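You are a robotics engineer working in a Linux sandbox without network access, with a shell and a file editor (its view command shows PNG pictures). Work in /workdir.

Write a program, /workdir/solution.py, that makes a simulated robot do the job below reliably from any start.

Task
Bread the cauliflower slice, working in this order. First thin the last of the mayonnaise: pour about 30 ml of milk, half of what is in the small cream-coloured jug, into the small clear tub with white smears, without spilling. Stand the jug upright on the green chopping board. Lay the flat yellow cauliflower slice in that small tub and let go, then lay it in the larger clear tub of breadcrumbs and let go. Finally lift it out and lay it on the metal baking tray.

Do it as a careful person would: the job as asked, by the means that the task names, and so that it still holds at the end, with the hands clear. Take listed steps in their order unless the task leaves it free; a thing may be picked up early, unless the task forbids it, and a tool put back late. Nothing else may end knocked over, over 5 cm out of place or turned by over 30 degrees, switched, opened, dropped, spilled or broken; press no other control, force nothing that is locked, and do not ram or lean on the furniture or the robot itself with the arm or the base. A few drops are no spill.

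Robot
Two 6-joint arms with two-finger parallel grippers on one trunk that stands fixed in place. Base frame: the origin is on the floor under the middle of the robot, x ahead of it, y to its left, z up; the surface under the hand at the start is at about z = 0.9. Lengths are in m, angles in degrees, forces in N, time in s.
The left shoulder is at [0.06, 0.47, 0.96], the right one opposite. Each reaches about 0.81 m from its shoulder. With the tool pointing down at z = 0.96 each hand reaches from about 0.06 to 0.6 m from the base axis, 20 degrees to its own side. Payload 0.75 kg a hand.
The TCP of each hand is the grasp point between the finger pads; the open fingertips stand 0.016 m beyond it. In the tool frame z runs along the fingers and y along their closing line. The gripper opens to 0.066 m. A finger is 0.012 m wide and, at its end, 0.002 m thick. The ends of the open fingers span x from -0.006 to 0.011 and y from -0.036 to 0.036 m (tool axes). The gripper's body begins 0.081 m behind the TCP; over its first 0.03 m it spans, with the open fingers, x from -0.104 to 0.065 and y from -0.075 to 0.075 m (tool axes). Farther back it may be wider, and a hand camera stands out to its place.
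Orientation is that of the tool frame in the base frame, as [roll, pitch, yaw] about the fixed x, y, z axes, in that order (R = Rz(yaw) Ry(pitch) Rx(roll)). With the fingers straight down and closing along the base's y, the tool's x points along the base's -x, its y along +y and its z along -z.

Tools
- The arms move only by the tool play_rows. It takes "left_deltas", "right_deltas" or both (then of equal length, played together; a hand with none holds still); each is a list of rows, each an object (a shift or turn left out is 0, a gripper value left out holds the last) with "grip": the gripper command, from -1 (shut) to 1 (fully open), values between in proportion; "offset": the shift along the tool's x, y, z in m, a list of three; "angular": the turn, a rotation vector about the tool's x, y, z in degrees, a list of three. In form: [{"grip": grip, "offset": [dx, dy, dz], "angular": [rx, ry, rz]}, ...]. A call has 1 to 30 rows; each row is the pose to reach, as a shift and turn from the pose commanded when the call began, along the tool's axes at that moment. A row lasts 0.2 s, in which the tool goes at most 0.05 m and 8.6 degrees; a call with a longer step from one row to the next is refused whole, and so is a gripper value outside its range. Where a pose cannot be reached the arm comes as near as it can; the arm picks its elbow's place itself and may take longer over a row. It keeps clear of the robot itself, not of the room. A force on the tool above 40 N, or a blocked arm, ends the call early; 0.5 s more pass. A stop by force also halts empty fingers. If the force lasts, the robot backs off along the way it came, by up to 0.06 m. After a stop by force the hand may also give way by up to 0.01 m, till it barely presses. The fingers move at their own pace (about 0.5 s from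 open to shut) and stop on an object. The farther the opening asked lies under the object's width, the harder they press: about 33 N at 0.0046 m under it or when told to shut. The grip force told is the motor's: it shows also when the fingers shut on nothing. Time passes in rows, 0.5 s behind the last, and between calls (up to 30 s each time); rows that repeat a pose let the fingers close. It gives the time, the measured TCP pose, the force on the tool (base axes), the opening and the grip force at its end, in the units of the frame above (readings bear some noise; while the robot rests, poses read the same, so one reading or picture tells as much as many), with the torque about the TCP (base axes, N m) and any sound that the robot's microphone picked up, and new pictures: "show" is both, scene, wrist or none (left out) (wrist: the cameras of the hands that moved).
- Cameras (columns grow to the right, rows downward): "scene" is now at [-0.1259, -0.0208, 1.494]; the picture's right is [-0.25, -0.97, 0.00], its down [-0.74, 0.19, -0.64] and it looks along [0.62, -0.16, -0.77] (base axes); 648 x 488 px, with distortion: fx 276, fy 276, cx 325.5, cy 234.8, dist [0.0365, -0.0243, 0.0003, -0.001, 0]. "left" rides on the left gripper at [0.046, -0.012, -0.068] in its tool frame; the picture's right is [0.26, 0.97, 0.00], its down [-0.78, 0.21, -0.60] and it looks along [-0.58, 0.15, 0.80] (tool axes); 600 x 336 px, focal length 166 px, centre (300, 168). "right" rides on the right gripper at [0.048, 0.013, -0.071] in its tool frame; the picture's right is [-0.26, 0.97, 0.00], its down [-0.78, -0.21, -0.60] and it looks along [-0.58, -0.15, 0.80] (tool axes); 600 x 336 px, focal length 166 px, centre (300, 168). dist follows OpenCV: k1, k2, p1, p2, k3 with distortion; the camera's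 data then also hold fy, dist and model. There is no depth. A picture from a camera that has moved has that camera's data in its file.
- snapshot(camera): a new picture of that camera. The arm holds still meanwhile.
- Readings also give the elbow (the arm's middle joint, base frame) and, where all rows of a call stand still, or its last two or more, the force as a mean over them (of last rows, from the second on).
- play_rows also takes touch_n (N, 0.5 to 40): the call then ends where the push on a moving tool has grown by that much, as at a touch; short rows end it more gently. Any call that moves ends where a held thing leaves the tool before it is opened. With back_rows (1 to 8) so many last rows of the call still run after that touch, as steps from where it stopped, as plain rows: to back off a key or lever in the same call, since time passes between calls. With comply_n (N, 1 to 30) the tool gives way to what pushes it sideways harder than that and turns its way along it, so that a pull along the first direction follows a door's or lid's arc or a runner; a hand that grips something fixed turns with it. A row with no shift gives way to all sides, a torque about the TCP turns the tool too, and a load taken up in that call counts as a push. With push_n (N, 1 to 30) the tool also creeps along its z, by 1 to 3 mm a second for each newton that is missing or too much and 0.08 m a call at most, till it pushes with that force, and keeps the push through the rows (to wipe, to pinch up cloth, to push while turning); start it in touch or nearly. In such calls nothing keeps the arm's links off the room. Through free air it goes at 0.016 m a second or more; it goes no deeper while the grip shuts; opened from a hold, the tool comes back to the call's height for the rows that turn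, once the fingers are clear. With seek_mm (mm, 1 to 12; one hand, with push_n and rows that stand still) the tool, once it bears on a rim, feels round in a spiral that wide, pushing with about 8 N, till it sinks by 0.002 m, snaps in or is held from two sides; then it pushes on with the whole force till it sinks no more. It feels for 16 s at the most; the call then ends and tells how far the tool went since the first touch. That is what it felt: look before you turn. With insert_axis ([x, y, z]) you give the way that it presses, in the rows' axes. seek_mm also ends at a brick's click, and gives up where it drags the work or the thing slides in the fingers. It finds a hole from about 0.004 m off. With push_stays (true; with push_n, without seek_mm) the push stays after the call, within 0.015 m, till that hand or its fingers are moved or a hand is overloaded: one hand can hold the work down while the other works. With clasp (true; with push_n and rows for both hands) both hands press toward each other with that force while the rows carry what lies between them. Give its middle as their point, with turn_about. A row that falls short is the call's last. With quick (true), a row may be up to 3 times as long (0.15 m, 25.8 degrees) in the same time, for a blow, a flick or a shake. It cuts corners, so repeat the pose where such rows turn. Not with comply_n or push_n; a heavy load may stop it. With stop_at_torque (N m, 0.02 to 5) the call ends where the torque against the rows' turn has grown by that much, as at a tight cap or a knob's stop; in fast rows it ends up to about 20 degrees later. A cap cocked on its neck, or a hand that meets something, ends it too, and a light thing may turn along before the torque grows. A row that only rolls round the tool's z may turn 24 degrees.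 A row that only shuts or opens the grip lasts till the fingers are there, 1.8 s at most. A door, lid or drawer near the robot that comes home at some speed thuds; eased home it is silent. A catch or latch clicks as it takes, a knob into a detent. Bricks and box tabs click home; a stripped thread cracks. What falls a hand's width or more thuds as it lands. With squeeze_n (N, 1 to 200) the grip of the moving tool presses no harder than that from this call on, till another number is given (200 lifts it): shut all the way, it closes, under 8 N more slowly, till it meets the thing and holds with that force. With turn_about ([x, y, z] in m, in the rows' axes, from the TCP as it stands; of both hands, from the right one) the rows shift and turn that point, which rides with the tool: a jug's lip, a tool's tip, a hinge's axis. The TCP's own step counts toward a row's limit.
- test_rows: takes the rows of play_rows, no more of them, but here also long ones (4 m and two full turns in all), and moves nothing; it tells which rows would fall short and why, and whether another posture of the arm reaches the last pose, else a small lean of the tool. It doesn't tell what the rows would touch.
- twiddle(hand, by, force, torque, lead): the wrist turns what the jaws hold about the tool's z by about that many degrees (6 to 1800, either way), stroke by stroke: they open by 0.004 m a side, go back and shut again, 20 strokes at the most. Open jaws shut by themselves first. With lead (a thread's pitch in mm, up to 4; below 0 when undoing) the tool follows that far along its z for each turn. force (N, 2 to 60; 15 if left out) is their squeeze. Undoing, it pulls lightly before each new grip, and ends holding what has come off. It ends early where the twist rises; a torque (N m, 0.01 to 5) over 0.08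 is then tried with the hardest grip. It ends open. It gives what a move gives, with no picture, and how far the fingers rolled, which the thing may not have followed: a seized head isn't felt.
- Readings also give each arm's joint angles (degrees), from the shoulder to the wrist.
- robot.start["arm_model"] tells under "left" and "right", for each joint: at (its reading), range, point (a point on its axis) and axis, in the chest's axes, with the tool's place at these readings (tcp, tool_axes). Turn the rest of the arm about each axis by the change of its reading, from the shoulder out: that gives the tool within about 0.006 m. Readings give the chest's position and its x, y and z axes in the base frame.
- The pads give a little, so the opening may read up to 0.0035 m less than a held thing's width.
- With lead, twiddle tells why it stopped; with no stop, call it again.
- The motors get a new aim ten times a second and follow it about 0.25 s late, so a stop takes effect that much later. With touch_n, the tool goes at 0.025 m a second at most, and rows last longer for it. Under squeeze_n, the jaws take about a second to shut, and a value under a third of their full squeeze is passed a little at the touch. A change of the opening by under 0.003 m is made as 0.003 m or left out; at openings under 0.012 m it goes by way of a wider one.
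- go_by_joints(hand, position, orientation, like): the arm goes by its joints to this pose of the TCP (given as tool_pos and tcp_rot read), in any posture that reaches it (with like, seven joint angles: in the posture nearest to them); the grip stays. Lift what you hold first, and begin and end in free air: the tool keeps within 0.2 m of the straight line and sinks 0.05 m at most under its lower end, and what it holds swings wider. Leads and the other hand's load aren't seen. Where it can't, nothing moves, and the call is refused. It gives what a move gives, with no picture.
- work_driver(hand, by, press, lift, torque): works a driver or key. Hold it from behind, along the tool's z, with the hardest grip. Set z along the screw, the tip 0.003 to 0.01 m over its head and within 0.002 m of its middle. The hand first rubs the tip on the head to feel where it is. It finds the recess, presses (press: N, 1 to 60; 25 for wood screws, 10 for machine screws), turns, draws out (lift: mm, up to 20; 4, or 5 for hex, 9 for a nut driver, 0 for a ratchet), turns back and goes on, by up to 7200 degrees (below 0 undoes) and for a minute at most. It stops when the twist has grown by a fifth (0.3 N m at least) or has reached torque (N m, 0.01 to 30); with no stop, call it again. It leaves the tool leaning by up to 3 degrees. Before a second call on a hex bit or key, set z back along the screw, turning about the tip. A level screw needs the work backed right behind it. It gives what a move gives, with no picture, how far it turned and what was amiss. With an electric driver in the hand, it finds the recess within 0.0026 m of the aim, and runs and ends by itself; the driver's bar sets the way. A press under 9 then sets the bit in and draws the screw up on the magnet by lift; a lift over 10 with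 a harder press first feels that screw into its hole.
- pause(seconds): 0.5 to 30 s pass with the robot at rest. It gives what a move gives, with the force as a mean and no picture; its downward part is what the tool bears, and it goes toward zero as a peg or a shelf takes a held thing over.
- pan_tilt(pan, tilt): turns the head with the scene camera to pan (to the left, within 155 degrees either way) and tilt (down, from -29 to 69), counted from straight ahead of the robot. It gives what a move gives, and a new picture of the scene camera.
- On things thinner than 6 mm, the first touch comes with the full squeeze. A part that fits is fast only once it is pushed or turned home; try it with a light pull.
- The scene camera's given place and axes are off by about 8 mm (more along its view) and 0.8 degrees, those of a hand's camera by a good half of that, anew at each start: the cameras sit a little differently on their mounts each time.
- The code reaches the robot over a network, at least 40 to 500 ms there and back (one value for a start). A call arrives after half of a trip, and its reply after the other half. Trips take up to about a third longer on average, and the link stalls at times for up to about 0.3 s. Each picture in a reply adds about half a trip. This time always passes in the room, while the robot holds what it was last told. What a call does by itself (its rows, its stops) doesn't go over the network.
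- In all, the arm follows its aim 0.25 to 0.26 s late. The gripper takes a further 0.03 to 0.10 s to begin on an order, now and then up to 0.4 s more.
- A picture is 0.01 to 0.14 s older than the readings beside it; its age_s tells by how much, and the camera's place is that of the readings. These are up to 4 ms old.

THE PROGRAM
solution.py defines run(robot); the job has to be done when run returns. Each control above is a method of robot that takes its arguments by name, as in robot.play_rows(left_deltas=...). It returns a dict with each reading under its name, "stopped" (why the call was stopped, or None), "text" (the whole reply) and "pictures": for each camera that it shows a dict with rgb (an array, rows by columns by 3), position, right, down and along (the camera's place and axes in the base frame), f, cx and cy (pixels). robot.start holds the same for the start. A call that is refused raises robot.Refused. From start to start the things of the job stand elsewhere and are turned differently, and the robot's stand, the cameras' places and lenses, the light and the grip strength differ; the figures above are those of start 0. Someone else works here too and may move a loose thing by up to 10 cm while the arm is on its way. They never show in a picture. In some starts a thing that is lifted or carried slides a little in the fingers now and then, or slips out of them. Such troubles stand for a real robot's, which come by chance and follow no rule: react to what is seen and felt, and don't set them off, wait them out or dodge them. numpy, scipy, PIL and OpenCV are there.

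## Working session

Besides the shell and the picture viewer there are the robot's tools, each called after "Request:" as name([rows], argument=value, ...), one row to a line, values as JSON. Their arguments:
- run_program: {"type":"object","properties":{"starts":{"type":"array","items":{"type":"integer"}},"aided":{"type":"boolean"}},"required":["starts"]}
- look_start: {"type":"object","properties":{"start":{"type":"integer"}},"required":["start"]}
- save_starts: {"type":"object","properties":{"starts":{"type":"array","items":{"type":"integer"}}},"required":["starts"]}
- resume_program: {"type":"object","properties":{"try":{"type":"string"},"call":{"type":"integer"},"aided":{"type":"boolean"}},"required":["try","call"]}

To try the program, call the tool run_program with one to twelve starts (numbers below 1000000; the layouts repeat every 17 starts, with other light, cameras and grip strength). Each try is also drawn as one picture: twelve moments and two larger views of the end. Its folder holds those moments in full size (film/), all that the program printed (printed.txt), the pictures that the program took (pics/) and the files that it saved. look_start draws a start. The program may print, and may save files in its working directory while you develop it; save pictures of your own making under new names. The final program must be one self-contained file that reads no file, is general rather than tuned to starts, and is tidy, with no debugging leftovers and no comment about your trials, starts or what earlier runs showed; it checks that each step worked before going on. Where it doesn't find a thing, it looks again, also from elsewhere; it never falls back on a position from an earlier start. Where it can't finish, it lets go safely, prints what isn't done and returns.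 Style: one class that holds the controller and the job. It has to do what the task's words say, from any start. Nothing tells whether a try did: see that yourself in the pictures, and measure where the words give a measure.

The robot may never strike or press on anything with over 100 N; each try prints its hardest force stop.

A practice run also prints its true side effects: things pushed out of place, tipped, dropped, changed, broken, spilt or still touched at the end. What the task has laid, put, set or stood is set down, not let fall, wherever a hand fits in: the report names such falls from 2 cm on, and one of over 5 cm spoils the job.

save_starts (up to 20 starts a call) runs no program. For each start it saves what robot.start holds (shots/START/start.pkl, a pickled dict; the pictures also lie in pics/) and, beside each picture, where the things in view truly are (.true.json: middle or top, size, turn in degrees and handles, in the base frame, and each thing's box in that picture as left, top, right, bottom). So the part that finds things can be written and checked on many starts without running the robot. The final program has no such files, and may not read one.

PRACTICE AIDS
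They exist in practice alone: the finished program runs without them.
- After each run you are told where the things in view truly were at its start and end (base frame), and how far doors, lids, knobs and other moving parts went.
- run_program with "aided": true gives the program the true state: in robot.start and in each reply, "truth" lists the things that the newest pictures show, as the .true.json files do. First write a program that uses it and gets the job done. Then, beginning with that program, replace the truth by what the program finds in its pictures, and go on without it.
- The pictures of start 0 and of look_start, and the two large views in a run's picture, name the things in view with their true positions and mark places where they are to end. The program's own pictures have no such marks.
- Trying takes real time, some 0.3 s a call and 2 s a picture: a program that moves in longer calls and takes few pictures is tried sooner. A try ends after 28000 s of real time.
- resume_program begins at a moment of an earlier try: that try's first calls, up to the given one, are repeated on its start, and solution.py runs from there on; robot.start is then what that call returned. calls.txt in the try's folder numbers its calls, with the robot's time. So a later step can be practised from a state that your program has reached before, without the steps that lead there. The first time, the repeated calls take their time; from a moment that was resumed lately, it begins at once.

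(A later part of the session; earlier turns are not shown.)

```bash
cd /workdir; sed -n '920,1220p' solution.py
```

```text
        radial = heading(p - self.shoulder)
        aside = wrap(heading(R[:, 2]) - radial)
        bent = np.clip(2 * aside, -70, 70)
        q = self.solve(p, R, np.array([radial - 0.4 * aside, 20, 85, bent, 50, -1.2 * bent]))
        return q if q is not None and abs(aside) < 100 and q[4] > 10 else None

    @staticmethod
    def neck_grip(jug, azimuth):
        R = tool_axes(azimuth, 25)
        return standing(jug)[0] + JUG_NECK - R @ PAD, R

    def way_to_neck(self, jug):
        """The azimuth that suits the arm best, of those that keep the fingers off spout and handle."""
        options = []
        for azimuth in jug[2] + np.add.outer([0, 180], [-20, -10, 0, 10, 20]).ravel():
            q = self.posture(*self.neck_grip(jug, azimuth))
            if q is not None:
                options.append((abs(q[4] - 30) + max(45 - q[2], 0), azimuth))
        if not options:
            raise RuntimeError("the jug is out of the arm's reach")
        return min(options)[1]

    def look_at_jug(self):
        """Look at the jug from beside; gives its x, y, yaw and height over the counter."""
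        jug = self.find("jug")
        self.bend_wrist_down()
        self.rise()
        radial = heading(jug[:2] - self.shoulder[:2])
        aside = wrap(jug[2] + 90 - radial, 180)
        for most, back in ((40, 0.13), (25, 0.18), (10, 0.22)):
            azimuth = radial + np.clip(aside, -most, most)
            view = np.r_[jug[:2], COUNTER + 0.2] - yawed(azimuth) @ [back, 0, 0]
            q = self.posture(view, tool_axes(azimuth, 60))
            if q is not None:
                self.swing(q)
                wrist = self.look(learn=True)
                seen = self.see("jug", [self.scene(), wrist], around(jug, 0.18))
                if seen is not None:
                    return np.r_[seen, self.floor_under(seen) - COUNTER]
        raise RuntimeError("the jug is not where it was")

    def take_jug(self):
        """Measure the jug from nearer and nearer, take it by its neck and lift it."""
        self.grip(OPEN)
        if self.fallen == "jug":
            self.right_jug()
            self.fallen = None
        jug = self.look_at_jug()
        azimuth = self.way_to_neck(jug)
        p, R = self.neck_grip(jug, azimuth)
        near = p - 0.12 * R[:, 2] + 0.05 * UP, tool_axes(azimuth, 42)
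        if self.trace([near]) is None:
            self.swing(self.posture(near[0] + 0.05 * UP, near[1]))
        self.move(near)
        for back, shift, spin in ((0.12, 0.012, 5), (0.075, 0.005, 2), (0.045, 0.002, 1)):
            p, R = self.neck_grip(jug, azimuth)
            self.move((p - back * R[:, 2], R), step=0.012, within=0.0015 if back < 0.05 else None)
            before = jug
            jug, fit = fit_jug([self.look()], standing, jug, np.array([shift, shift, spin, 0.002]))
            if fit < 0.55 or np.linalg.norm(jug[:2] - before[:2]) > 3 * shift:
                raise RuntimeError("the jug is not where it was")
        p, R = self.neck_grip(jug, azimuth)
        self.grip_neck(p, R, jug)
        self.move((p + 0.07 * UP, R), step=0.008)

    def grip_neck(self, p, R, jug):
        """Slide the open fingers round the neck, to this pose, and close them gently."""
        self.move((p, R), step=0.006, within=0.0015)
        self.grip(0, rows=8, squeeze_n=GENTLE)
        if self.now["right_opening"] > 0.064:
            raise RuntimeError("the fingers missed the jug's neck")
        self.places["jug"] = jug[:3]
        self.take("jug", *standing(jug))
        self.check_hold()

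    def right_jug(self):
        """If the jug has fallen back on its handle, draw it upright by the neck and let go."""
        place = self.places["jug"]
        neck = HEEL + turn([0, np.radians(LEAN), 0]) @ (JUG_NECK - HEEL)
        jug = np.r_[standing(place)[0] + yawed(place[2]) @ neck, place[2], 0, LEAN]
        self.bend_wrist_down()
        for back, shift, spin in ((0.15, 0.015, 10), (0.09, 0.005, 4), (0.05, 0.002, 2)):
            R = tool_axes(jug[3], LEAN - 2)
            view = jug[:3] - R @ PAD - back * R[:, 2], R
            if self.trace([view]) is None:
                return
            self.move(view, step=0.012, within=0.0015)
            cams, reaches = [self.look()], (20, 10, 5, 3)
            jug, fit = fit_jug(cams, leaning, jug, np.array([shift, shift, 0.002, spin, 3, 3]), reaches)
            upright = fit_jug(cams, standing, place, np.array([0.015, 0.015, 20]), reaches)[1]
            if fit < max(upright + 0.05, 0.6):
                return
        foot, axes = leaning(jug)
        place = np.r_[(foot + axes @ HEEL - yawed(jug[3]) @ HEEL)[:2], jug[3]]
        R = tool_axes(jug[3], LEAN - 2)
        self.grip_neck(jug[:3] - R @ PAD, R, place)
        p, R = self.neck_grip(place, place[2])
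        self.move((p + 0.012 * UP, R), step=0.004, angle=1.5)
        p, R = self.pose()
        self.take("jug", p + R @ PAD - JUG_NECK, yawed(place[2]))
        self.measure_held_jug()
        self.set_jug_down(place, COUNTER)

    def measure_held_jug(self):
        """Find how the jug lies in the fingers; tells whether it could be made out."""
        cam = self.look()
        (p, R), axes = self.held_pose(), self.pose()[1]

        def pose_of(x):
            frame = turn(axes @ np.radians(x[3:])) @ R
            return p + R @ (JUG_NECK + x[:3]) - frame @ JUG_NECK, frame

        for slide in (0, -0.008, -0.016, -0.022):
            x, fit = fit_jug([cam], pose_of, np.array([0, 0, slide, 0, 0, 0]),
                             np.array([0.003, 0.002, 0.005, 1, 8, 1]), (20, 10, 5, 3))
            if fit > 0.62:
                self.take("jug", *pose_of(x))
                return True
        return False

    def check_jug_grip(self, seen=True):
        """Stand the jug down again if it has slid or swung in the fingers."""
        slid = np.linalg.norm(self.held[0] + self.held[1] @ JUG_NECK - PAD)
        if not seen or slid > 0.009 or self.held_pose()[1][2, 2] < np.cos(np.radians(10)):
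            self.put_back()
            raise RuntimeError("the jug doesn't sit well in the fingers")

    def hold_jug(self):
        if self.holds != "jug":
            self.take_jug()
        self.check_jug_grip(self.measure_held_jug())

    def bend_wrist_left(self):
        """Swing the hand from right to left through the straight wrist: from there it can roll to pour."""
        if self.joints()[4] > 0:
            p, R = self.pose()
            aside = wrap(heading(R[:, 2]) - heading(p - self.shoulder))
            right, ahead, left = (yawed(angle - aside) @ R for angle in (-22, 0, 28))
            if aside > -8:
                self.move((p, ahead @ turn([0, np.radians(18), 0])), angle=2)
            self.move((p, right), angle=2)
            q = self.joints()
            goal = self.solve(p, left, q * [1, 1, 1, 1, -1, 1])
            if goal is None:
                raise RuntimeError("a place that the arm needs is out of its reach")
            self.follow(np.linspace(q, goal, 16)[1:], free=True)
            self.aim = inverse(self.arm, *forward(self.arm, self.aim)[:2], self.joints())[0]
            if self.joints()[4] > 0:
                raise RuntimeError("the wrist doesn't swing over")

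    def pouring(self, tub, tilt):
        """Tool pose with the jug's lip over the tub, and jug and hand just above the rim.

        The jug tilts toward the lower finger, so that its weight doesn't twist it in the grip.
        """
        lean = yawed(POUR_HEADING) @ turn([0, np.radians(tilt), 0])
        foot = np.r_[tub[:2], 0] - yawed(POUR_HEADING) @ [0.006, 0, 0] - lean @ JUG_WALL[-1]
        p, R = self.holding(foot, lean @ yawed(15 - heading(self.held[1][1])))
        lowest = min(foot[2] + (JUG_WALL @ lean[2]).min() - np.interp(tilt, (0, 50), (0.042, 0.022)),
                     p[2] + (HAND @ R[2]).min() - 0.012)
        return p + (SMALL_TUB.z - lowest) * UP, R

    def jug_tilt(self):
        """How far the held jug leans the way it pours."""
        ahead, _, up = self.held_pose()[1][:, 2] @ yawed(POUR_HEADING)
        return np.degrees(np.arctan2(ahead, up))

    def tilt_jug(self, tub, tilt, **options):
        now = self.jug_tilt()
        tilts = np.linspace(now, tilt, int(abs(tilt - now) / 15) + 2)[1:]
        self.move(*[self.pouring(tub, t) for t in tilts], **options)

    def watch_tub(self, tub):
        """Lightness of the small tub's floor. The tub has to be under the jug's lip still."""
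        scene = self.scene()
        place = self.see("small tub", [scene], around(tub, 0.19))
        floor = tub_floor(scene, tub)
        if place is None or np.linalg.norm(place[:2] - tub[:2]) > 0.015:
            raise RuntimeError("the small tub is not where it was")
        return floor.mean()

    def tilt_to_first_drop(self, tub):
        """Tilt the jug little by little; gives the tilt at which the tub's floor began to grow lighter."""
        tilts, floors = [], []
        for tilt in np.arange(63, 92, TILT_STEP):
            self.move(self.pouring(tub, tilt), angle=0.4)
            tilts.append(self.jug_tilt())
            floors.append(self.watch_tub(tub))
            rise = floors / np.median(floors[-8:])
            if rise[-1] > 1.04:
                dry = np.flatnonzero(rise < 1.02)[-1]
                return np.interp(1.02, rise[dry:dry + 2], tilts[dry:dry + 2])
        raise RuntimeError("no milk comes out of the jug")

    def tilt_to_dose(self, tub):
        """The tilt of the first drop tells the fill, and from it follows the tilt that lets the dose out."""
        self.tilt_jug(tub, 50, step=0.01, angle=3, within=0.004)
        self.measure_held_jug()
        self.watch_tub(tub)
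        self.tilt_jug(tub, 62, angle=1.5, within=0.004)
        self.first_drop = self.first_drop or self.tilt_to_first_drop(tub)
        fill = np.interp(self.first_drop, TILTS, KEPT)
        dose = 0.75 * DOSE + 0.25 * fill / 2
        last = np.interp(fill - dose - CLING, KEPT[::-1], TILTS[::-1])
        tilt = self.jug_tilt()
        while self.jug_tilt() < last - 0.4 and tilt < last + 3:
            tilt += min(TILT_STEP, last - self.jug_tilt())
            self.move(self.pouring(tub, tilt), angle=0.4)
            self.watch_tub(tub)
        self.now = self.robot.pause(seconds=3)

    def pour_milk(self):
        """Pour the dose into the small tub, right the jug, and see that the milk is there."""
        self.hold_jug()
        self.bend_wrist_left()
        tub = self.find("small tub")
        self.move(self.pouring(tub, 0), step=0.012, angle=3)
        self.grip(0, rows=3, squeeze_n=FIRM)
        self.measure_held_jug()
        self.check_jug_grip()
        try:
            self.tilt_to_dose(tub)
        finally:
            self.tilt_jug(tub, min(self.jug_tilt(), 60), angle=3)
            self.now = self.robot.pause(seconds=1)
            self.tilt_jug(tub, 0, step=0.012, angle=3)
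        if np.median(tub_floor(self.scene(), self.find("small tub"))) < 1.45:
            self.first_drop = None
            raise RuntimeError("the milk doesn't cover the tub's floor")

    def jug_stand(self, board):
        """The place on the board that is best for the arm, well inside and away from the slice."""
        options, q = [], self.joints()
        for u in np.linspace(-0.11, 0.11, 12):
            for v in np.linspace(-0.06, 0.06, 7):
                xy = board[:2] + yawed(board[2])[:2, :2] @ [u, v]
                room = min(-outside(BOARD, board, xy), 0.07)
                apart = min(np.linalg.norm(xy - self.places["slice"][:2]), 0.21)
                for turned in (12, 24, 36):
                    place = np.r_[xy, heading(xy - self.shoulder[:2]) + turned - heading(self.held[1][2])]
                    if np.linalg.norm(xy - self.shoulder[:2]) < 0.82:
                        low = self.solve(*self.holding(*standing(place, BOARD.z + 0.03)), q)
                        if low is not None:
                            ease = min(low[2], 50) + min(abs(low[4]), 24) / 2 - turned / 20
                            options.append((room + 0.6 * apart + 0.002 * ease, place))
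        for _, place in sorted(options, key=lambda option: -option[0]):
            p, R = self.holding(*standing(place, BOARD.z))
            above = p + 0.06 * UP + 0.03 * unit(np.r_[self.shoulder[:2] - place[:2], 0]), R
            if self.trace([above, (p + 0.03 * UP, R), (p, R), (p - 0.07 * R[:, 2], R)]) is not None:
                return place, above
        raise RuntimeError("the board is out of the arm's reach")

    def carry_jug_to_board(self):
        if self.holds != "jug":
            self.hold_jug()
        self.bend_wrist_left()
        board = self.find("board")
        self.find("slice")
        place, above = self.jug_stand(board)
        self.move(above, step=0.015, angle=3)
        self.measure_held_jug()
        board = self.see("board", [self.scene()], around(board, 0.3))
        if board is None or outside(BOARD, board, place) > -0.032:
            raise RuntimeError("the board is not where it was")
        self.set_jug_down(place, BOARD.z)

    def jug_on_board(self):
        """Swing the arm aside and see whether the jug stands upright and well within the board."""
        self.rise()
        self.swing(np.r_[10, self.joints()[1:]])
        return outside(BOARD, self.find("board"), self.find("jug")) < -0.025

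    def stand_jug(self):
        """Stand the jug on the board, and see that it stands there."""
        if self.holds == "jug" or not self.jug_on_board():
            self.carry_jug_to_board()
            if not self.jug_on_board():
                raise RuntimeError("the jug doesn't stand on the board")

    def set_jug_down(self, place, z):
        """Lower the jug till it stands, open and draw the fingers back."""
        p, R = self.holding(*standing(place, z))
        self.move((p + 0.02 * UP, R), step=0.008, within=0.003)
        self.move((p - 0.004 * UP, R), step=0.004, free=False)
        if self.pose()[0][2] - p[2] > 0.012:
            raise RuntimeError("the jug doesn't come down")
        self.release(OPEN - 0.003, OPEN)
        p = p + 0.006 * UP
        self.move((p - 0.006 * R[:, 2], R), (p - 0.085 * R[:, 2], R), step=0.006)

    # ------------------------------------------------------------ the slice

    def floor_under(self, place):
        """Height of what a thing at this place lies on."""
        for name, shape, height in (("small tub", SMALL_TUB, 0.004), ("crumb tub", CRUMB_TUB, 0.004),
                                    ("tray", TRAY, 0.004), ("board", BOARD, 0.007)):
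            if name in self.places and outside(shape, self.places[name], place) < 0:
                return COUNTER + height
        return COUNTER

    def way_to_slice(self, place, leans):
```

```bash
cd /workdir; sed -n '1220,1540p' solution.py; cat chk.py
```

```text
    def way_to_slice(self, place, leans):
        """Tool poses to look at the slice, to come down on it and to pinch its middle, or None."""
        radial = unit(np.r_[place[:2] - self.shoulder[:2], 0])
        azimuth = heading(radial) + wrap(place[2] - heading(radial), 180)
        for least_bend in (35, 24, 16):
            for lean in leans:
                for aslant in (0, 3, 6):
                    R = turn(np.radians(aslant) * np.cross(radial, UP)) @ tool_axes(azimuth, 90 - lean)
                    p = np.r_[place[:2], self.floor_under(place) + 0.008 + 0.0004 * aslant] - R @ PINCH
                    poses = [(p + 0.085 * UP - 0.03 * radial, R), (p + 0.03 * UP, R), (p, R)]
                    q = self.solve(*poses[0], np.r_[heading(radial), DOWNWARD, heading(radial) - azimuth])
                    path = None if q is None else self.trace(poses, q)
                    if path is not None and path[:, 2].min() > least_bend:
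                        return Record(posture=q, view=poses[0], above=poses[1], pinch=poses[2])
        return None

    def start_on(self, way):
        """Bring the hand to the pose from which it looks down this way."""
        if np.linalg.norm(self.pose()[0] - way.view[0]) > 0.08 or self.trace([way.view]) is None:
            self.rise()
            p, R = way.view
            self.swing(self.solve(p + 0.05 * (UP + self.inward(p)), R, way.posture))
        self.move(way.view)

    def clearance(self, points):
        """How far the points stay clear of the things that stand on the counter."""
        return min(np.maximum(outside(shape, self.places[name], points), points[:, 2] - shape.z).min()
                   for name, shape in OBSTACLES.items() if name in self.places)

    def has_room(self, place, leans):
        """Whether a slice at this place would lie free on the counter, with room for a pinch."""
        middle, axes = standing(place)
        if self.clearance(middle + np.outer([-0.03, 0.03], axes[:, 0])) < 0.025:
            return False
        way = self.way_to_slice(place, leans)
        return way is not None and self.clearance(finger_flanks([way.pinch], OPEN)) > 0.008

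    def push_slice_clear(self, place, leans):
        """Push a slice along its length till the fingers have room beside it. Gives where that is."""
        axes = yawed(place[2])
        pushes = [(length, along) for length in np.arange(0.03, 0.15, 0.01)
                  for along in (axes[:, 0], -axes[:, 0])
                  if place[0] + length * along[0] >= min(place[0], FRONT)
                  and self.has_room(place + length * along, leans)]
        for aside, (length, along) in product((0, 0.007, -0.007, 0.013, -0.013, 0.019, -0.019), pushes[:6]):
            way = self.way_to_slice(place - 0.08 * along + aside * axes[:, 1], leans)
            if way is None:
                continue
            p, R = way.pinch
            stroke = [(p + 0.003 * UP + s * along, R) for s in np.linspace(0, length + 0.015, 6)]
            leave = [(p + length * along + height * UP, R) for height in (0.006, 0.06)]
            if self.clearance(finger_flanks(stroke, NARROW)) > 0.002 and \
                    self.trace(stroke + leave, way.posture) is not None:
                self.start_on(way)
                self.grip(NARROW, rows=3)
                self.move(way.above, step=0.012, within=0.002)
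                self.move(stroke[0], stroke[-1], step=0.005, free=False)
                self.move(*leave, step=0.007)
                self.grip(OPEN, rows=3)
                return place + length * along
        raise RuntimeError("the fingers have no room beside the slice")

    def draw_slice_in(self, place):
        """With the open fingers, rake a slice toward the arm that lies too far off for a pinch."""
        radial = unit(np.r_[place[:2] - self.shoulder[:2], 0])
        depth = np.hypot(*(radial @ yawed(place[2]))[:2] * SLICE.size)
        edge = np.r_[place[:2], self.floor_under(place) + 0.011] + depth * radial
        pull = np.linalg.norm(place[:2] - self.shoulder[:2]) - 0.565
        steep = tool_axes(heading(radial), 70)
        end = edge + (0.01 - pull) * radial - steep @ PINCH
        for lean in (25, 30, 35, 40):
            R = tool_axes(heading(radial), 90 - lean)
            start = edge + 0.03 * radial - R @ PINCH
            poses = [(start + 0.11 * UP - 0.08 * radial, R), (start + 0.025 * UP, R), (start, R),
                     (end, steep), (end + 0.02 * UP + 0.012 * radial, steep),
                     (end + 0.09 * UP - 0.02 * radial, steep)]
            q = self.solve(*poses[0], np.r_[heading(radial), DOWNWARD, 0])
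            path = None if q is None else self.trace(poses, q)
            if pull > 0 and path is not None and path[:, 2].min() > 18:
                self.rise()
                self.swing(q)
                self.move(poses[1], within=0.003)
                return self.move(*poses[2:], step=0.007, free=False)
        raise RuntimeError("the slice is out of the arm's reach")

    def look_at_slice(self, place, floor, learn=False):
        """The slice's place as the hand's camera sees it, and by how much that differs from `place`."""
        seen = self.see("slice", [self.look(learn)], around(place, 0.14), z=floor + 0.014)
        if seen is None:
            raise RuntimeError("the slice is not where it was")
        turned = abs(np.radians(wrap(seen[2] - place[2], 180)))
        return seen, np.linalg.norm(seen[:2] - place[:2]) + 0.03 * turned

    def come_over_slice(self, leans):
        """Bring the open fingers just over the slice's middle, looking on the way. Gives its place."""
        place = self.find("slice")
        for _ in range(6):
            floor = self.floor_under(place)
            way = self.way_to_slice(place, leans)
            if way is None:
                self.draw_slice_in(place)
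                place = self.find("slice")
                continue
            self.start_on(way)
            place, change = self.look_at_slice(place, floor, learn=len(self.views) < 8)
            way = self.way_to_slice(place, leans)
            if way is None or change > 0.03:
                continue
            if floor == COUNTER and self.clearance(finger_flanks([way.pinch], OPEN)) < 0.002:
                place = self.push_slice_clear(place, leans)
                continue
            if np.linalg.norm(turn_vector(way.above[1] @ self.pose()[1].T)) > 1:
                continue
            self.move(way.above, step=0.012, within=0.002)
            seen, change = self.look_at_slice(place, floor)
            if change < 0.01:
                return place
            self.move(way.view, step=0.012)
            place = seen
        raise RuntimeError("the slice doesn't stay in its place")

    def take_slice(self, leans):
        """Pinch the slice gently across its middle and lift it."""
        self.grip(OPEN)
        self.bend_wrist_down()
        place = self.come_over_slice(leans)
        way = self.way_to_slice(place, leans)
        self.move(way.pinch, step=0.005, free=False)
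        if 0.003 < self.pose()[0][2] - way.pinch[0][2] < 0.011:
            self.settle(*way.pinch, 0.002, rounds=1)
        if self.pose()[0][2] - way.pinch[0][2] > 0.007:
            raise RuntimeError("a finger came down on the slice")
        self.grip(0, rows=8, squeeze_n=5.5)
        self.take("slice", np.r_[place[:2], self.floor_under(place)], yawed(heading(-way.pinch[1][:, 0])))
        self.check_hold()
        self.move(way.above, step=0.005)

    def slice_goal(self, name):
        """Where the slice is to lie: along a diagonal of a tub, or on the near part of the tray."""
        place = self.places[name]
        radial = heading(place[:2] - self.shoulder[:2])
        if name == "tray":
            axes = yawed(place[2])[:2, :2]
            room = np.subtract(TRAY.size, 0.095)
            xy = place[:2] + axes @ np.clip((self.shoulder[:2] - place[:2]) @ axes, -room, room)
            return np.r_[xy, heading(xy - self.shoulder[:2])]
        return np.r_[place[:2], radial + wrap(place[2] + 45 - radial, 90)]

    def laying(self, place, z):
        """Tool pose that lays the held slice here; where the arm is short, with its far end raised a bit."""
        foot, level = standing(place, z)
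        radial = unit((foot - self.shoulder) * [1, 1, 0])
        for lean in (0, 4, 8, 12):
            p, R = self.holding(foot, turn(np.radians(lean) * np.cross(radial, UP)) @ level)
            q = self.solve(p + 0.045 * UP, R, np.r_[heading(radial), DOWNWARD, heading(radial) - place[2]])
            if q is not None and q[2] > 33:
                break
        return p, R

    def lay_slice(self, name):
        """Carry the slice over its goal, look again, lower it till it lies and let go."""
        if self.see(name, [self.scene()]) is None and name not in self.places:
            self.find(name)
        for _ in range(3):
            goal = self.slice_goal(name)
            p, R = self.laying(goal, COUNTER + 0.004)
            self.carry(p + 0.04 * UP + 0.02 * self.inward(p), R, OBSTACLES[name].z)
            cams = [self.scene(), self.look()]
            self.measure_held_slice(cams[1])
            if self.see(name, cams, around(self.places[name], 0.36 if name == "tray" else 0.24)) is None:
                self.find(name)
            elif np.linalg.norm(self.slice_goal(name)[:2] - goal[:2]) < 0.02:
                break
        else:
            raise RuntimeError(f"the {name} doesn't stay in its place")
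        self.set_slice_down(self.slice_goal(name), COUNTER + 0.004)

    def carry(self, p, R, rim):
        """Take the held slice to this pose, raised just enough to clear `rim` and the tubs on its way."""
        at, frame = self.pose()
        at, poses = at + 0.012 * self.inward(at), []
        for share in np.linspace(0, 1, 7):
            point, axes = at + share * (p - at), turn(share * turn_vector(R @ frame.T)) @ frame
            middle = point + axes @ self.held[0]
            lowest = middle[2] - SLICE.size[0] * abs(axes[2] @ self.held[1][:, 0])
            rims = [OBSTACLES[name].z for name in ("small tub", "crumb tub")
                    if name in self.places and outside(OBSTACLES[name], self.places[name], middle) < 0.1]
            poses.append((point + max(max([rim, *rims]) + HEADROOM - lowest, 0) * UP, axes))
        self.move(poses[0], step=0.008)
        self.move(*poses[1:], step=0.02, angle=5)

    def measure_held_slice(self, cam):
        """Find how the slice lies in the fingers."""
        p, R = self.held_pose()
        place, score = see_slice([cam], around(p, 0.09), p[2] + 0.014)
        if score > 0.45:
            self.take("slice", np.r_[place[:2], p[2]], yawed(wrap(place[2] - heading(R[:, 0]), 180)) @ R)

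    def set_slice_down(self, place, z):
        """Lower the slice till it lies, let go and lift the hand clear."""
        p, R = self.laying(place, z)
        self.move((p + 0.045 * UP, R), step=0.012, within=0.002)
        self.move((p - 0.003 * UP, R), step=0.005, free=False)
        if self.pose()[0][2] - p[2] > 0.014:
            raise RuntimeError("the slice doesn't come down")
        self.release(OPEN)
        self.move((p + 0.03 * UP, R), step=0.005)
        self.move((p + 0.085 * UP + 0.03 * self.inward(p), R), step=0.012)

    def put_slice(self, name):
        """Lay the slice in a tub or on the tray, and see that it lies there; in doubt, look again."""
        if self.holds != "slice":
            self.take_slice((20, 25) if name == "tray" else (0, 5, 10, 15, 20, 25, 30))
        self.lay_slice(name)
        laid = self.slice_goal(name)
        cams = [self.scene(), self.look()]
        place = self.see("slice", cams[::-1], around(laid, 0.12), z=COUNTER + 0.018)
        self.see(name, cams, around(self.places[name], 0.36 if name == "tray" else 0.24))
        if place is None or outside(OBSTACLES[name], self.places[name], place) > -0.05:
            self.rise()
            self.swing(PARKED)
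            if outside(OBSTACLES[name], self.find(name), self.find("slice")) > -0.05:
                raise RuntimeError(f"the slice doesn't lie where it should at the {name}")

    # ------------------------------------------------------------ the job

    def recover(self):
        """After a mishap: free an empty hand from what it is near, and lift it."""
        if self.holds is None and self.pose()[0][2] < COUNTER + 0.1:
            self.grip(OPEN, rows=3)
            p, R = self.pose()
            self.move((p - 0.06 * R[:, 2], R), step=0.008)
        self.rise()

    def put_back(self):
        """Set the held thing down where it was taken from."""
        place = self.places[self.holds]
        if self.holds == "jug":
            place = np.r_[place[:2], heading(self.held_pose()[1][:, 0])]
        z = self.floor_under(place)
        p, R = self.holding(*standing(place, z))
        self.move((p + 0.06 * UP, R), step=0.012, angle=3)
        (self.set_jug_down if self.holds == "jug" else self.set_slice_down)(place, z)

    def let_go(self):
        """Leave the hand empty and clear of everything."""
        if self.holds:
            self.put_back()
        self.bend_wrist_down()
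        self.rise()
        self.swing(PARKED)

    def attempt(self, step, tries):
        """Do a step, again after each mishap. Gives the last mishap, or None once it has worked."""
        mishap = None
        for _ in range(tries):
            try:
                if mishap:
                    with suppress(RuntimeError):
                        self.recover()
                return step()
            except (RuntimeError, ValueError, cv2.error, self.robot.Refused) as trouble:
                mishap = trouble
        return mishap

    def work(self):
        steps = {"look over the counter": self.survey,
                 "pour the milk into the small tub": self.pour_milk,
                 "stand the jug on the board": self.stand_jug,
                 "lay the slice in the small tub": lambda: self.put_slice("small tub"),
                 "lay the slice in the breadcrumbs": lambda: self.put_slice("crumb tub"),
                 "lay the slice on the tray": lambda: self.put_slice("tray")}
        for number, step in enumerate(steps.values()):
            mishap = self.attempt(step, 7)
            if mishap:
                print(f"Not done, as {mishap}:", "; ".join(list(steps)[number:]))
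                break
        mishap = self.attempt(self.let_go, 2)
        if mishap:
            print(f"The hand is not clear, as {mishap}")


def run(robot):
    Cook(robot).work()
"""per start: the wrist pictures of the slice phase, small, one row a start"""
import sys,glob,os
from PIL import Image, ImageDraw
run=sys.argv[1]; rows=[]
for s in sys.argv[2:]:
    d=f'runs/{run}_start{s}/pics'
    w=sorted(glob.glob(d+'/*_right.png')); sc=sorted(glob.glob(d+'/*_scene.png'))
    n=lambda f:int(os.path.basename(f)[:3])
    # slice phase: after the last long run of scene pictures (the pour) and the jug's last wrist picture
    gaps=[(n(b)-n(a),i) for i,(a,b) in enumerate(zip(w,w[1:]))]
    k=max(gaps)[1]+2
    rows.append((s,w[k:],sc[-1]))
W=max(len(r[1]) for r in rows); cw,ch=92,104
M=Image.new('RGB',(cw*W+300,ch*len(rows)))
for j,(s,w,last) in enumerate(rows):
    M.paste(Image.open(last).convert('RGB').crop((90,130,550,310)).resize((296,ch)),(0,j*ch))
    for i,f in enumerate(w):
        M.paste(Image.open(f).convert('RGB').crop((180,0,420,270)).resize((cw,ch)),(300+i*cw,j*ch))
    ImageDraw.Draw(M).text((3,j*ch+3),s,fill=(255,0,255))
M.save('v/a.png'); print(M.size)
```

Request:
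run_program(starts=[180,181,182,183,184,185,186,187,188,189,190,191])

```text
start 180: the program ran to its end; ended at 287 s after 193 calls; force stops 0; side effects: none; picture: runs/075_start180/film.png
truly, at the start (base frame, m): milk jug middle [0.518, -0.09, 0.95], turned 0.0 degrees; mayonnaise tub middle [0.313, -0.229, 0.92], turned 95.0 degrees; chopping board top [0.466, 0.17, 0.907], turned 6.0 degrees; narrow cauliflower slice middle [0.344, -0.036, 0.908], turned 127.0 degrees; mayo tub top [0.313, -0.229, 0.904], turned 95.0 degrees; crumb tub top [0.329, -0.487, 0.904], turned 114.0 degrees; tray top [0.67, -0.3, 0.904], turned -90.0 degrees; crumb tub middle [0.329, -0.487, 0.926], turned 114.0 degrees; top right drawer unit drawer middle [0.459, -0.45, 0.781], slid to 0.0 (shut 0.0, open 0.475); chopping board middle [0.466, 0.17, 0.903], turned 6.0 degrees; baking tray middle [0.67, -0.3, 0.909], turned -90.0 degrees
truly, at the end (base frame, m): milk jug middle [0.399, 0.196, 0.957], turned 57.0 degrees; mayonnaise tub middle [0.311, -0.229, 0.92], turned 94.0 degrees; chopping board top [0.466, 0.17, 0.907], turned 6.0 degrees; narrow cauliflower slice middle [0.622, -0.41, 0.912], turned 4.0 degrees; mayo tub top [0.311, -0.229, 0.904], turned 94.0 degrees; crumb tub top [0.331, -0.483, 0.904], turned 114.0 degrees; tray top [0.67, -0.3, 0.904], turned -90.0 degrees; crumb tub middle [0.331, -0.483, 0.926], turned 114.0 degrees; top right drawer unit drawer middle [0.459, -0.45, 0.781], slid to 0.0 (shut 0.0, open 0.475)
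truly, parts that move: top right drawer unit drawer slides from 0 (shut) to 475 (open) mm: 0 at the start, 0 to 0 on the way, 0 at the end; second right drawer unit drawer slides from 0 (shut) to 475 (open) mm: 0 at the start, 0 to 0 on the way, 0 at the end; right base cupboard door turns from 0 (shut) to 108 (open) degrees: 0 at the start, 0 to 0 on the way, 0 at the end

start 181: the program ran to its end; ended at 309 s after 180 calls; force stops 0; side effects: none; picture: runs/075_start181/film.png
truly, at the start (base frame, m): milk jug middle [0.518, -0.04, 0.95], turned 0.0 degrees; mayonnaise tub middle [0.42, -0.17, 0.92], turned -90.0 degrees; chopping board top [0.378, 0.273, 0.907], turned 10.0 degrees; narrow cauliflower slice middle [0.375, -0.038, 0.908], turned -171.0 degrees; mayo tub top [0.42, -0.17, 0.904], turned -90.0 degrees; crumb tub top [0.333, -0.421, 0.904], turned -2.0 degrees; tray top [0.67, -0.25, 0.904], turned -90.0 degrees; crumb tub middle [0.333, -0.421, 0.926], turned -2.0 degrees; chopping board middle [0.378, 0.273, 0.903], turned 10.0 degrees; top right drawer unit drawer middle [0.459, -0.4, 0.781], slid to 0.0 (shut 0.0, open 0.475)
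truly, at the end (base frame, m): milk jug middle [0.322, 0.233, 0.957], turned 61.0 degrees; mayonnaise tub middle [0.417, -0.17, 0.92], turned -89.0 degrees; chopping board top [0.378, 0.273, 0.907], turned 10.0 degrees; narrow cauliflower slice middle [0.627, -0.355, 0.912], turned -168.0 degrees; mayo tub top [0.417, -0.17, 0.904], turned -89.0 degrees; crumb tub top [0.335, -0.422, 0.904], turned -1.0 degrees; tray top [0.67, -0.25, 0.904], turned -90.0 degrees; crumb tub middle [0.335, -0.422, 0.926], turned -1.0 degrees; kitchen scale tare button middle [0.534, 0.855, 0.919], slid to -0.0 (shut 0.0, open 0.002); chopping board middle [0.378, 0.273, 0.903], turned 10.0 degrees
truly, parts that move: top right drawer unit drawer slides from 0 (shut) to 475 (open) mm: 0 at the start, 0 to 0 on the way, 0 at the end; kitchen scale tare button slides from 0 (shut) to 2 (open) mm: -0 at the start, -0 to -0 on the way, -0 at the end; second right drawer unit drawer slides from 0 (shut) to 475 (open) mm: 0 at the start, 0 to 0 on the way, 0 at the end; right base cupboard door turns from 0 (shut) to 108 (open) degrees: 0 at the start, 0 to 0 on the way, 0 at the end

start 182: the program ran to its end; ended at 267 s after 186 calls; force stops 0; side effects: none; picture: runs/075_start182/film.png
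truly, at the start (base frame, m): milk jug middle [0.518, -0.14, 0.95], turned 0.0 degrees; mayonnaise tub middle [0.419, -0.282, 0.92], turned -179.0 degrees; chopping board top [0.358, 0.176, 0.907], turned 154.0 degrees; narrow cauliflower slice middle [0.338, -0.126, 0.908], turned -91.0 degrees; mayo tub top [0.419, -0.282, 0.904], turned -179.0 degrees; crumb tub top [0.322, -0.57, 0.904], turned 92.0 degrees; tray top [0.67, -0.35, 0.904], turned -90.0 degrees; crumb tub middle [0.322, -0.57, 0.926], turned 92.0 degrees; top right drawer unit drawer middle [0.459, -0.5, 0.781], slid to 0.0 (shut 0.0, open 0.475); chopping board middle [0.358, 0.176, 0.903], turned 154.0 degrees; baking tray middle [0.67, -0.35, 0.909], turned -90.0 degrees; kitchen scale tare button middle [0.534, 0.755, 0.919], slid to -0.0 (shut 0.0, open 0.002)
truly, at the end (base frame, m): milk jug middle [0.423, 0.16, 0.957], turned 65.0 degrees; mayonnaise tub middle [0.417, -0.286, 0.92], turned -179.0 degrees; chopping board top [0.358, 0.176, 0.907], turned 154.0 degrees; narrow cauliflower slice middle [0.626, -0.458, 0.912], turned -180.0 degrees; mayo tub top [0.417, -0.286, 0.904], turned -179.0 degrees; crumb tub top [0.323, -0.569, 0.904], turned 92.0 degrees; tray top [0.67, -0.35, 0.904], turned -90.0 degrees; crumb tub middle [0.323, -0.569, 0.926], turned 92.0 degrees; kitchen scale tare button middle [0.534, 0.755, 0.919], slid to -0.0 (shut 0.0, open 0.002); top right drawer unit drawer middle [0.459, -0.5, 0.781], slid to 0.0 (shut 0.0, open 0.475)
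truly, parts that move: top right drawer unit drawer slides from 0 (shut) to 475 (open) mm: 0 at the start, 0 to 0 on the way, 0 at the end; kitchen scale tare button slides from 0 (shut) to 2 (open) mm: -0 at the start, -0 to -0 on the way, -0 at the end; second right drawer unit drawer slides from 0 (shut) to 475 (open) mm: 0 at the start, 0 to 0 on the way, 0 at the end; right base cupboard door turns from 0 (shut) to 108 (open) degrees: 0 at the start, 0 to 0 on the way, 0 at the end

start 183: the program ran to its end; ended at 262 s after 179 calls; force stops 0; side effects: none; picture: runs/075_start183/film.png
truly, at the start (base frame, m): milk jug middle [0.518, -0.04, 0.95], turned 0.0 degrees; mayonnaise tub middle [0.405, -0.182, 0.92], turned -4.0 degrees; chopping board top [0.358, 0.309, 0.907], turned -176.0 degrees; narrow cauliflower slice middle [0.39, -0.009, 0.908], turned -106.0 degrees; mayo tub top [0.405, -0.182, 0.904], turned -4.0 degrees; crumb tub top [0.342, -0.428, 0.904], turned 54.0 degrees; tray top [0.67, -0.25, 0.904], turned -90.0 degrees; chopping board middle [0.358, 0.309, 0.903], turned -176.0 degrees; crumb tub middle [0.342, -0.428, 0.926], turned 54.0 degrees; top right drawer unit drawer middle [0.459, -0.4, 0.781], slid to 0.0 (shut 0.0, open 0.475)
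truly, at the end (base frame, m): milk jug middle [0.277, 0.257, 0.957], turned 64.0 degrees; mayonnaise tub middle [0.403, -0.185, 0.92], turned -3.0 degrees; chopping board top [0.358, 0.309, 0.907], turned -176.0 degrees; narrow cauliflower slice middle [0.627, -0.358, 0.912], turned -169.0 degrees; mayo tub top [0.403, -0.185, 0.904], turned -3.0 degrees; crumb tub top [0.343, -0.427, 0.904], turned 54.0 degrees; tray top [0.67, -0.25, 0.904], turned -90.0 degrees; crumb tub middle [0.343, -0.427, 0.926], turned 54.0 degrees; chopping board middle [0.358, 0.309, 0.903], turned -176.0 degrees
truly, parts that move: top right drawer unit drawer slides from 0 (shut) to 475 (open) mm: 0 at the start, 0 to 0 on the way, 0 at the end; second right drawer unit drawer slides from 0 (shut) to 475 (open) mm: 0 at the start, 0 to 0 on the way, 0 at the end; right base cupboard door turns from 0 (shut) to 108 (open) degrees: 0 at the start, 0 to 0 on the way, 0 at the end

start 184: the program ran to its end; ended at 286 s after 197 calls; force stops 0; side effects: none; picture: runs/075_start184/film.png
truly, at the start (base frame, m): milk jug middle [0.518, -0.04, 0.95], turned 0.0 degrees; mayonnaise tub middle [0.42, -0.17, 0.92], turned -90.0 degrees; chopping board top [0.464, 0.231, 0.907], turned 8.0 degrees; narrow cauliflower slice middle [0.311, -0.012, 0.908], turned -153.0 degrees; mayo tub top [0.42, -0.17, 0.904], turned -90.0 degrees; crumb tub top [0.35, -0.386, 0.904], turned -74.0 degrees; tray top [0.67, -0.25, 0.904], turned -90.0 degrees; crumb tub middle [0.35, -0.386, 0.926], turned -74.0 degrees; chopping board middle [0.464, 0.231, 0.903], turned 8.0 degrees; top right drawer unit drawer middle [0.459, -0.4, 0.781], slid to 0.0 (shut 0.0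, open 0.475)
truly, at the end (base frame, m): milk jug middle [0.409, 0.192, 0.957], turned 51.0 degrees; mayonnaise tub middle [0.419, -0.172, 0.92], turned -90.0 degrees; narrow cauliflower slice middle [0.626, -0.354, 0.912], turned -168.0 degrees; mayo tub top [0.419, -0.172, 0.904], turned -90.0 degrees; crumb tub top [0.349, -0.388, 0.904], turned -74.0 degrees; tray top [0.67, -0.25, 0.904], turned -90.0 degrees; crumb tub middle [0.349, -0.388, 0.926], turned -74.0 degrees
truly, parts that move: top right drawer unit drawer slides from 0 (shut) to 475 (open) mm: 0 at the start, 0 to 0 on the way, 0 at the end; kitchen scale tare button slides from 0 (shut) to 2 (open) mm: -0 at the start, -0 to -0 on the way, -0 at the end; second right drawer unit drawer slides from 0 (shut) to 475 (open) mm: 0 at the start, 0 to 0 on the way, 0 at the end; right base cupboard door turns from 0 (shut) to 108 (open) degrees: 0 at the start, 0 to 0 on the way, 0 at the end

start 185: the program ran to its end; ended at 318 s after 207 calls; force stops 0; side effects: none; picture: runs/075_start185/film.png
truly, at the start (base frame, m): milk jug middle [0.518, -0.04, 0.95], turned 0.0 degrees; mayonnaise tub middle [0.421, -0.179, 0.92], turned 171.0 degrees; chopping board top [0.373, 0.325, 0.907], turned -164.0 degrees; narrow cauliflower slice middle [0.283, 0.017, 0.908], turned 148.0 degrees; mayo tub top [0.421, -0.179, 0.904], turned 171.0 degrees; crumb tub top [0.373, -0.466, 0.904], turned 91.0 degrees; tray top [0.67, -0.25, 0.904], turned -90.0 degrees; chopping board middle [0.373, 0.325, 0.903], turned -164.0 degrees; crumb tub middle [0.373, -0.466, 0.926], turned 91.0 degrees; top right drawer unit drawer middle [0.459, -0.4, 0.781], slid to 0.0 (shut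 0.0, open 0.475); baking tray middle [0.67, -0.25, 0.909], turned -90.0 degrees
truly, at the end (base frame, m): milk jug middle [0.303, 0.255, 0.957], turned 64.0 degrees; mayonnaise tub middle [0.419, -0.18, 0.92], turned 171.0 degrees; chopping board top [0.373, 0.325, 0.907], turned -164.0 degrees; narrow cauliflower slice middle [0.625, -0.36, 0.912], turned 13.0 degrees; mayo tub top [0.419, -0.18, 0.904], turned 171.0 degrees; crumb tub top [0.371, -0.464, 0.904], turned 91.0 degrees; tray top [0.67, -0.25, 0.904], turned -90.0 degrees; crumb tub middle [0.371, -0.464, 0.926], turned 91.0 degrees; chopping board middle [0.373, 0.325, 0.903], turned -164.0 degrees; kitchen scale tare button middle [0.534, 0.855, 0.919], slid to -0.0 (shut 0.0, open 0.002)
truly, parts that move: top right drawer unit drawer slides from 0 (shut) to 475 (open) mm: 0 at the start, 0 to 0 on the way, 0 at the end; kitchen scale tare button slides from 0 (shut) to 2 (open) mm: -0 at the start, -0 to -0 on the way, -0 at the end; second right drawer unit drawer slides from 0 (shut) to 475 (open) mm: 0 at the start, 0 to 0 on the way, 0 at the end; right base cupboard door turns from 0 (shut) to 108 (open) degrees: 0 at the start, 0 to 0 on the way, 0 at the end

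start 186: the program ran to its end; ended at 260 s after 172 calls; force stops 0; side effects: none; picture: runs/075_start186/film.png
truly, at the start (base frame, m): milk jug middle [0.518, -0.09, 0.95], turned 0.0 degrees; mayonnaise tub middle [0.376, -0.236, 0.92], turned -10.0 degrees; chopping board top [0.403, 0.25, 0.907], turned 99.0 degrees; narrow cauliflower slice middle [0.388, -0.055, 0.908], turned -74.0 degrees; mayo tub top [0.376, -0.236, 0.904], turned -10.0 degrees; crumb tub top [0.354, -0.568, 0.904], turned -91.0 degrees; tray top [0.67, -0.3, 0.904], turned -90.0 degrees; chopping board middle [0.403, 0.25, 0.903], turned 99.0 degrees; crumb tub middle [0.354, -0.568, 0.926], turned -91.0 degrees; top right drawer unit drawer middle [0.459, -0.45, 0.781], slid to 0.0 (shut 0.0, open 0.475); baking tray middle [0.67, -0.3, 0.909], turned -90.0 degrees
truly, at the end (base frame, m): milk jug middle [0.38, 0.191, 0.957], turned 57.0 degrees; mayonnaise tub middle [0.376, -0.237, 0.92], turned -9.0 degrees; chopping board top [0.403, 0.25, 0.907], turned 99.0 degrees; narrow cauliflower slice middle [0.608, -0.397, 0.912], turned -172.0 degrees; mayo tub top [0.376, -0.237, 0.904], turned -9.0 degrees; crumb tub top [0.357, -0.565, 0.904], turned -91.0 degrees; tray top [0.67, -0.3, 0.904], turned -90.0 degrees; crumb tub middle [0.357, -0.565, 0.926], turned -91.0 degrees; top right drawer unit drawer middle [0.459, -0.45, 0.781], slid to 0.0 (shut 0.0, open 0.475)
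truly, parts that move: top right drawer unit drawer slides from 0 (shut) to 475 (open) mm: 0 at the start, 0 to 0 on the way, 0 at the end; second right drawer unit drawer slides from 0 (shut) to 475 (open) mm: 0 at the start, 0 to 0 on the way, 0 at the end; right base cupboard door turns from 0 (shut) to 108 (open) degrees: 0 at the start, 0 to 0 on the way, 0 at the end

start 187: the program ran to its end; ended at 354 s after 197 calls; force stops 0; side effects: none; picture: runs/075_start187/film.png
truly, at the start (base frame, m): milk jug middle [0.518, -0.04, 0.95], turned 0.0 degrees; mayonnaise tub middle [0.42, -0.17, 0.92], turned -90.0 degrees; chopping board top [0.388, 0.211, 0.907], turned 16.0 degrees; narrow cauliflower slice middle [0.3, -0.01, 0.908], turned 67.0 degrees; mayo tub top [0.42, -0.17, 0.904], turned -90.0 degrees; crumb tub top [0.336, -0.48, 0.904], turned -87.0 degrees; tray top [0.67, -0.25, 0.904], turned -90.0 degrees; crumb tub middle [0.336, -0.48, 0.926], turned -87.0 degrees; chopping board middle [0.388, 0.211, 0.903], turned 16.0 degrees; top right drawer unit drawer middle [0.459, -0.4, 0.781], slid to 0.0 (shut 0.0, open 0.475)
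truly, at the end (base frame, m): milk jug middle [0.32, 0.228, 0.957], turned 62.0 degrees; mayonnaise tub middle [0.417, -0.171, 0.92], turned -91.0 degrees; chopping board top [0.388, 0.211, 0.907], turned 16.0 degrees; narrow cauliflower slice middle [0.628, -0.361, 0.912], turned 14.0 degrees; mayo tub top [0.417, -0.171, 0.904], turned -91.0 degrees; crumb tub top [0.336, -0.48, 0.904], turned -87.0 degrees; tray top [0.67, -0.25, 0.904], turned -90.0 degrees; crumb tub middle [0.336, -0.48, 0.926], turned -87.0 degrees
truly, parts that move: top right drawer unit drawer slides from 0 (shut) to 475 (open) mm: 0 at the start, 0 to 0 on the way, 0 at the end; second right drawer unit drawer slides from 0 (shut) to 475 (open) mm: 0 at the start, 0 to 0 on the way, 0 at the end; right base cupboard door turns from 0 (shut) to 108 (open) degrees: 0 at the start, 0 to 0 on the way, 0 at the end

start 188: the program ran to its end; ended at 330 s after 232 calls; force stops 0; side effects: none; picture: runs/075_start188/film.png
truly, at the start (base frame, m): milk jug middle [0.518, -0.09, 0.95], turned 0.0 degrees; mayonnaise tub middle [0.388, -0.246, 0.92], turned -84.0 degrees; chopping board top [0.404, 0.243, 0.907], turned -79.0 degrees; narrow cauliflower slice middle [0.386, -0.063, 0.908], turned -120.0 degrees; mayo tub top [0.388, -0.246, 0.904], turned -84.0 degrees; crumb tub top [0.362, -0.522, 0.904], turned -123.0 degrees; tray top [0.67, -0.3, 0.904], turned -90.0 degrees; crumb tub middle [0.362, -0.522, 0.926], turned -123.0 degrees; chopping board middle [0.404, 0.243, 0.903], turned -79.0 degrees
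truly, at the end (base frame, m): milk jug middle [0.401, 0.183, 0.957], turned 55.0 degrees; mayonnaise tub middle [0.387, -0.249, 0.92], turned -84.0 degrees; chopping board top [0.404, 0.243, 0.907], turned -79.0 degrees; narrow cauliflower slice middle [0.613, -0.4, 0.912], turned -173.0 degrees; mayo tub top [0.387, -0.249, 0.904], turned -84.0 degrees; crumb tub top [0.363, -0.523, 0.904], turned -123.0 degrees; tray top [0.67, -0.3, 0.904], turned -90.0 degrees; crumb tub middle [0.363, -0.523, 0.926], turned -123.0 degrees; top right drawer unit drawer middle [0.459, -0.45, 0.781], slid to 0.0 (shut 0.0, open 0.475)
truly, parts that move: top right drawer unit drawer slides from 0 (shut) to 475 (open) mm: 0 at the start, 0 to 0 on the way, 0 at the end; second right drawer unit drawer slides from 0 (shut) to 475 (open) mm: 0 at the start, 0 to 0 on the way, 0 at the end; right base cupboard door turns from 0 (shut) to 108 (open) degrees: 0 at the start, 0 to 0 on the way, 0 at the end

start 189: the program ran to its end; ended at 322 s after 195 calls; force stops 0; side effects: none; picture: runs/075_start189/film.png
truly, at the start (base frame, m): milk jug middle [0.518, -0.14, 0.95], turned 0.0 degrees; mayonnaise tub middle [0.42, -0.27, 0.92], turned -90.0 degrees; chopping board top [0.42, 0.222, 0.907], turned -140.0 degrees; narrow cauliflower slice middle [0.354, -0.041, 0.908], turned -116.0 degrees; mayo tub top [0.42, -0.27, 0.904], turned -90.0 degrees; crumb tub top [0.323, -0.532, 0.904], turned 1.0 degrees; tray top [0.67, -0.35, 0.904], turned -90.0 degrees; crumb tub middle [0.323, -0.532, 0.926], turned 1.0 degrees; chopping board middle [0.42, 0.222, 0.903], turned -140.0 degrees; top right drawer unit drawer middle [0.459, -0.5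, 0.781], slid to 0.0 (shut 0.0, open 0.475); baking tray middle [0.67, -0.35, 0.909], turned -90.0 degrees; kitchen scale tare button middle [0.534, 0.755, 0.919], slid to -0.0 (shut 0.0, open 0.002)
truly, at the end (base frame, m): milk jug middle [0.366, 0.191, 0.957], turned 68.0 degrees; mayonnaise tub middle [0.418, -0.274, 0.92], turned -88.0 degrees; chopping board top [0.42, 0.222, 0.907], turned -140.0 degrees; narrow cauliflower slice middle [0.628, -0.456, 0.912], turned -177.0 degrees; mayo tub top [0.418, -0.274, 0.904], turned -88.0 degrees; crumb tub top [0.324, -0.532, 0.904], turned 2.0 degrees; tray top [0.67, -0.35, 0.904], turned -90.0 degrees; crumb tub middle [0.324, -0.532, 0.926], turned 2.0 degrees; kitchen scale tare button middle [0.534, 0.755, 0.919], slid to -0.0 (shut 0.0, open 0.002); top right drawer unit drawer middle [0.459, -0.5, 0.781], slid to 0.0 (shut 0.0, open 0.475)
truly, parts that move: top right drawer unit drawer slides from 0 (shut) to 475 (open) mm: 0 at the start, 0 to 0 on the way, 0 at the end; kitchen scale tare button slides from 0 (shut) to 2 (open) mm: -0 at the start, -0 to -0 on the way, -0 at the end; second right drawer unit drawer slides from 0 (shut) to 475 (open) mm: 0 at the start, 0 to 0 on the way, 0 at the end; right base cupboard door turns from 0 (shut) to 108 (open) degrees: 0 at the start, 0 to 0 on the way, 0 at the end

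start 190: the program ran to its end; ended at 280 s after 183 calls; force stops 0; side effects: none; picture: runs/075_start190/film.png
truly, at the start (base frame, m): milk jug middle [0.518, -0.04, 0.95], turned 0.0 degrees; mayonnaise tub middle [0.301, -0.177, 0.92], turned 111.0 degrees; chopping board top [0.348, 0.293, 0.907], turned 178.0 degrees; narrow cauliflower slice middle [0.278, 0.003, 0.908], turned -2.0 degrees; mayo tub top [0.301, -0.177, 0.904], turned 111.0 degrees; crumb tub top [0.354, -0.407, 0.904], turned -88.0 degrees; tray top [0.67, -0.25, 0.904], turned -90.0 degrees; crumb tub middle [0.354, -0.407, 0.926], turned -88.0 degrees; chopping board middle [0.348, 0.293, 0.903], turned 178.0 degrees; top right drawer unit drawer middle [0.459, -0.4, 0.781], slid to 0.0 (shut 0.0, open 0.475)
truly, at the end (base frame, m): milk jug middle [0.259, 0.252, 0.957], turned 68.0 degrees; mayonnaise tub middle [0.3, -0.176, 0.92], turned 111.0 degrees; chopping board top [0.348, 0.293, 0.907], turned 178.0 degrees; narrow cauliflower slice middle [0.623, -0.358, 0.912], turned 11.0 degrees; mayo tub top [0.3, -0.176, 0.904], turned 111.0 degrees; crumb tub top [0.353, -0.405, 0.904], turned -88.0 degrees; tray top [0.67, -0.25, 0.904], turned -90.0 degrees; crumb tub middle [0.353, -0.405, 0.926], turned -88.0 degrees; chopping board middle [0.348, 0.293, 0.903], turned 178.0 degrees
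truly, parts that move: top right drawer unit drawer slides from 0 (shut) to 475 (open) mm: 0 at the start, 0 to 0 on the way, 0 at the end; second right drawer unit drawer slides from 0 (shut) to 475 (open) mm: 0 at the start, 0 to 0 on the way, 0 at the end; right base cupboard door turns from 0 (shut) to 108 (open) degrees: 0 at the start, 0 to 0 on the way, 0 at the end

start 191: the program ran to its end; ended at 318 s after 198 calls; force stops 0; side effects: none; picture: runs/075_start191/film.png
truly, at the start (base frame, m): milk jug middle [0.518, -0.04, 0.95], turned 0.0 degrees; mayonnaise tub middle [0.42, -0.17, 0.92], turned -90.0 degrees; chopping board top [0.401, 0.266, 0.907], turned 33.0 degrees; narrow cauliflower slice middle [0.356, 0.004, 0.908], turned 146.0 degrees; mayo tub top [0.42, -0.17, 0.904], turned -90.0 degrees; crumb tub top [0.343, -0.407, 0.904], turned 80.0 degrees; tray top [0.67, -0.25, 0.904], turned -90.0 degrees; crumb tub middle [0.343, -0.407, 0.926], turned 80.0 degrees; chopping board middle [0.401, 0.266, 0.903], turned 33.0 degrees; baking tray middle [0.67, -0.25, 0.909], turned -90.0 degrees; top right drawer unit drawer middle [0.459, -0.4, 0.781], slid to 0.0 (shut 0.0, open 0.475)
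truly, at the end (base frame, m): milk jug middle [0.35, 0.242, 0.957], turned 59.0 degrees; mayonnaise tub middle [0.415, -0.171, 0.92], turned -92.0 degrees; chopping board top [0.401, 0.266, 0.907], turned 33.0 degrees; narrow cauliflower slice middle [0.625, -0.359, 0.912], turned 11.0 degrees; mayo tub top [0.415, -0.171, 0.904], turned -92.0 degrees; crumb tub top [0.344, -0.408, 0.904], turned 80.0 degrees; tray top [0.67, -0.25, 0.904], turned -90.0 degrees; crumb tub middle [0.344, -0.408, 0.926], turned 80.0 degrees; chopping board middle [0.401, 0.266, 0.903], turned 33.0 degrees
truly, parts that move: top right drawer unit drawer slides from 0 (shut) to 475 (open) mm: 0 at the start, 0 to 0 on the way, 0 at the end; kitchen scale tare button slides from 0 (shut) to 2 (open) mm: -0 at the start, -0 to -0 on the way, -0 at the end; second right drawer unit drawer slides from 0 (shut) to 475 (open) mm: 0 at the start, 0 to 0 on the way, 0 at the end; right base cupboard door turns from 0 (shut) to 108 (open) degrees: 0 at the start, 0 to 0 on the way, 0 at the end
```

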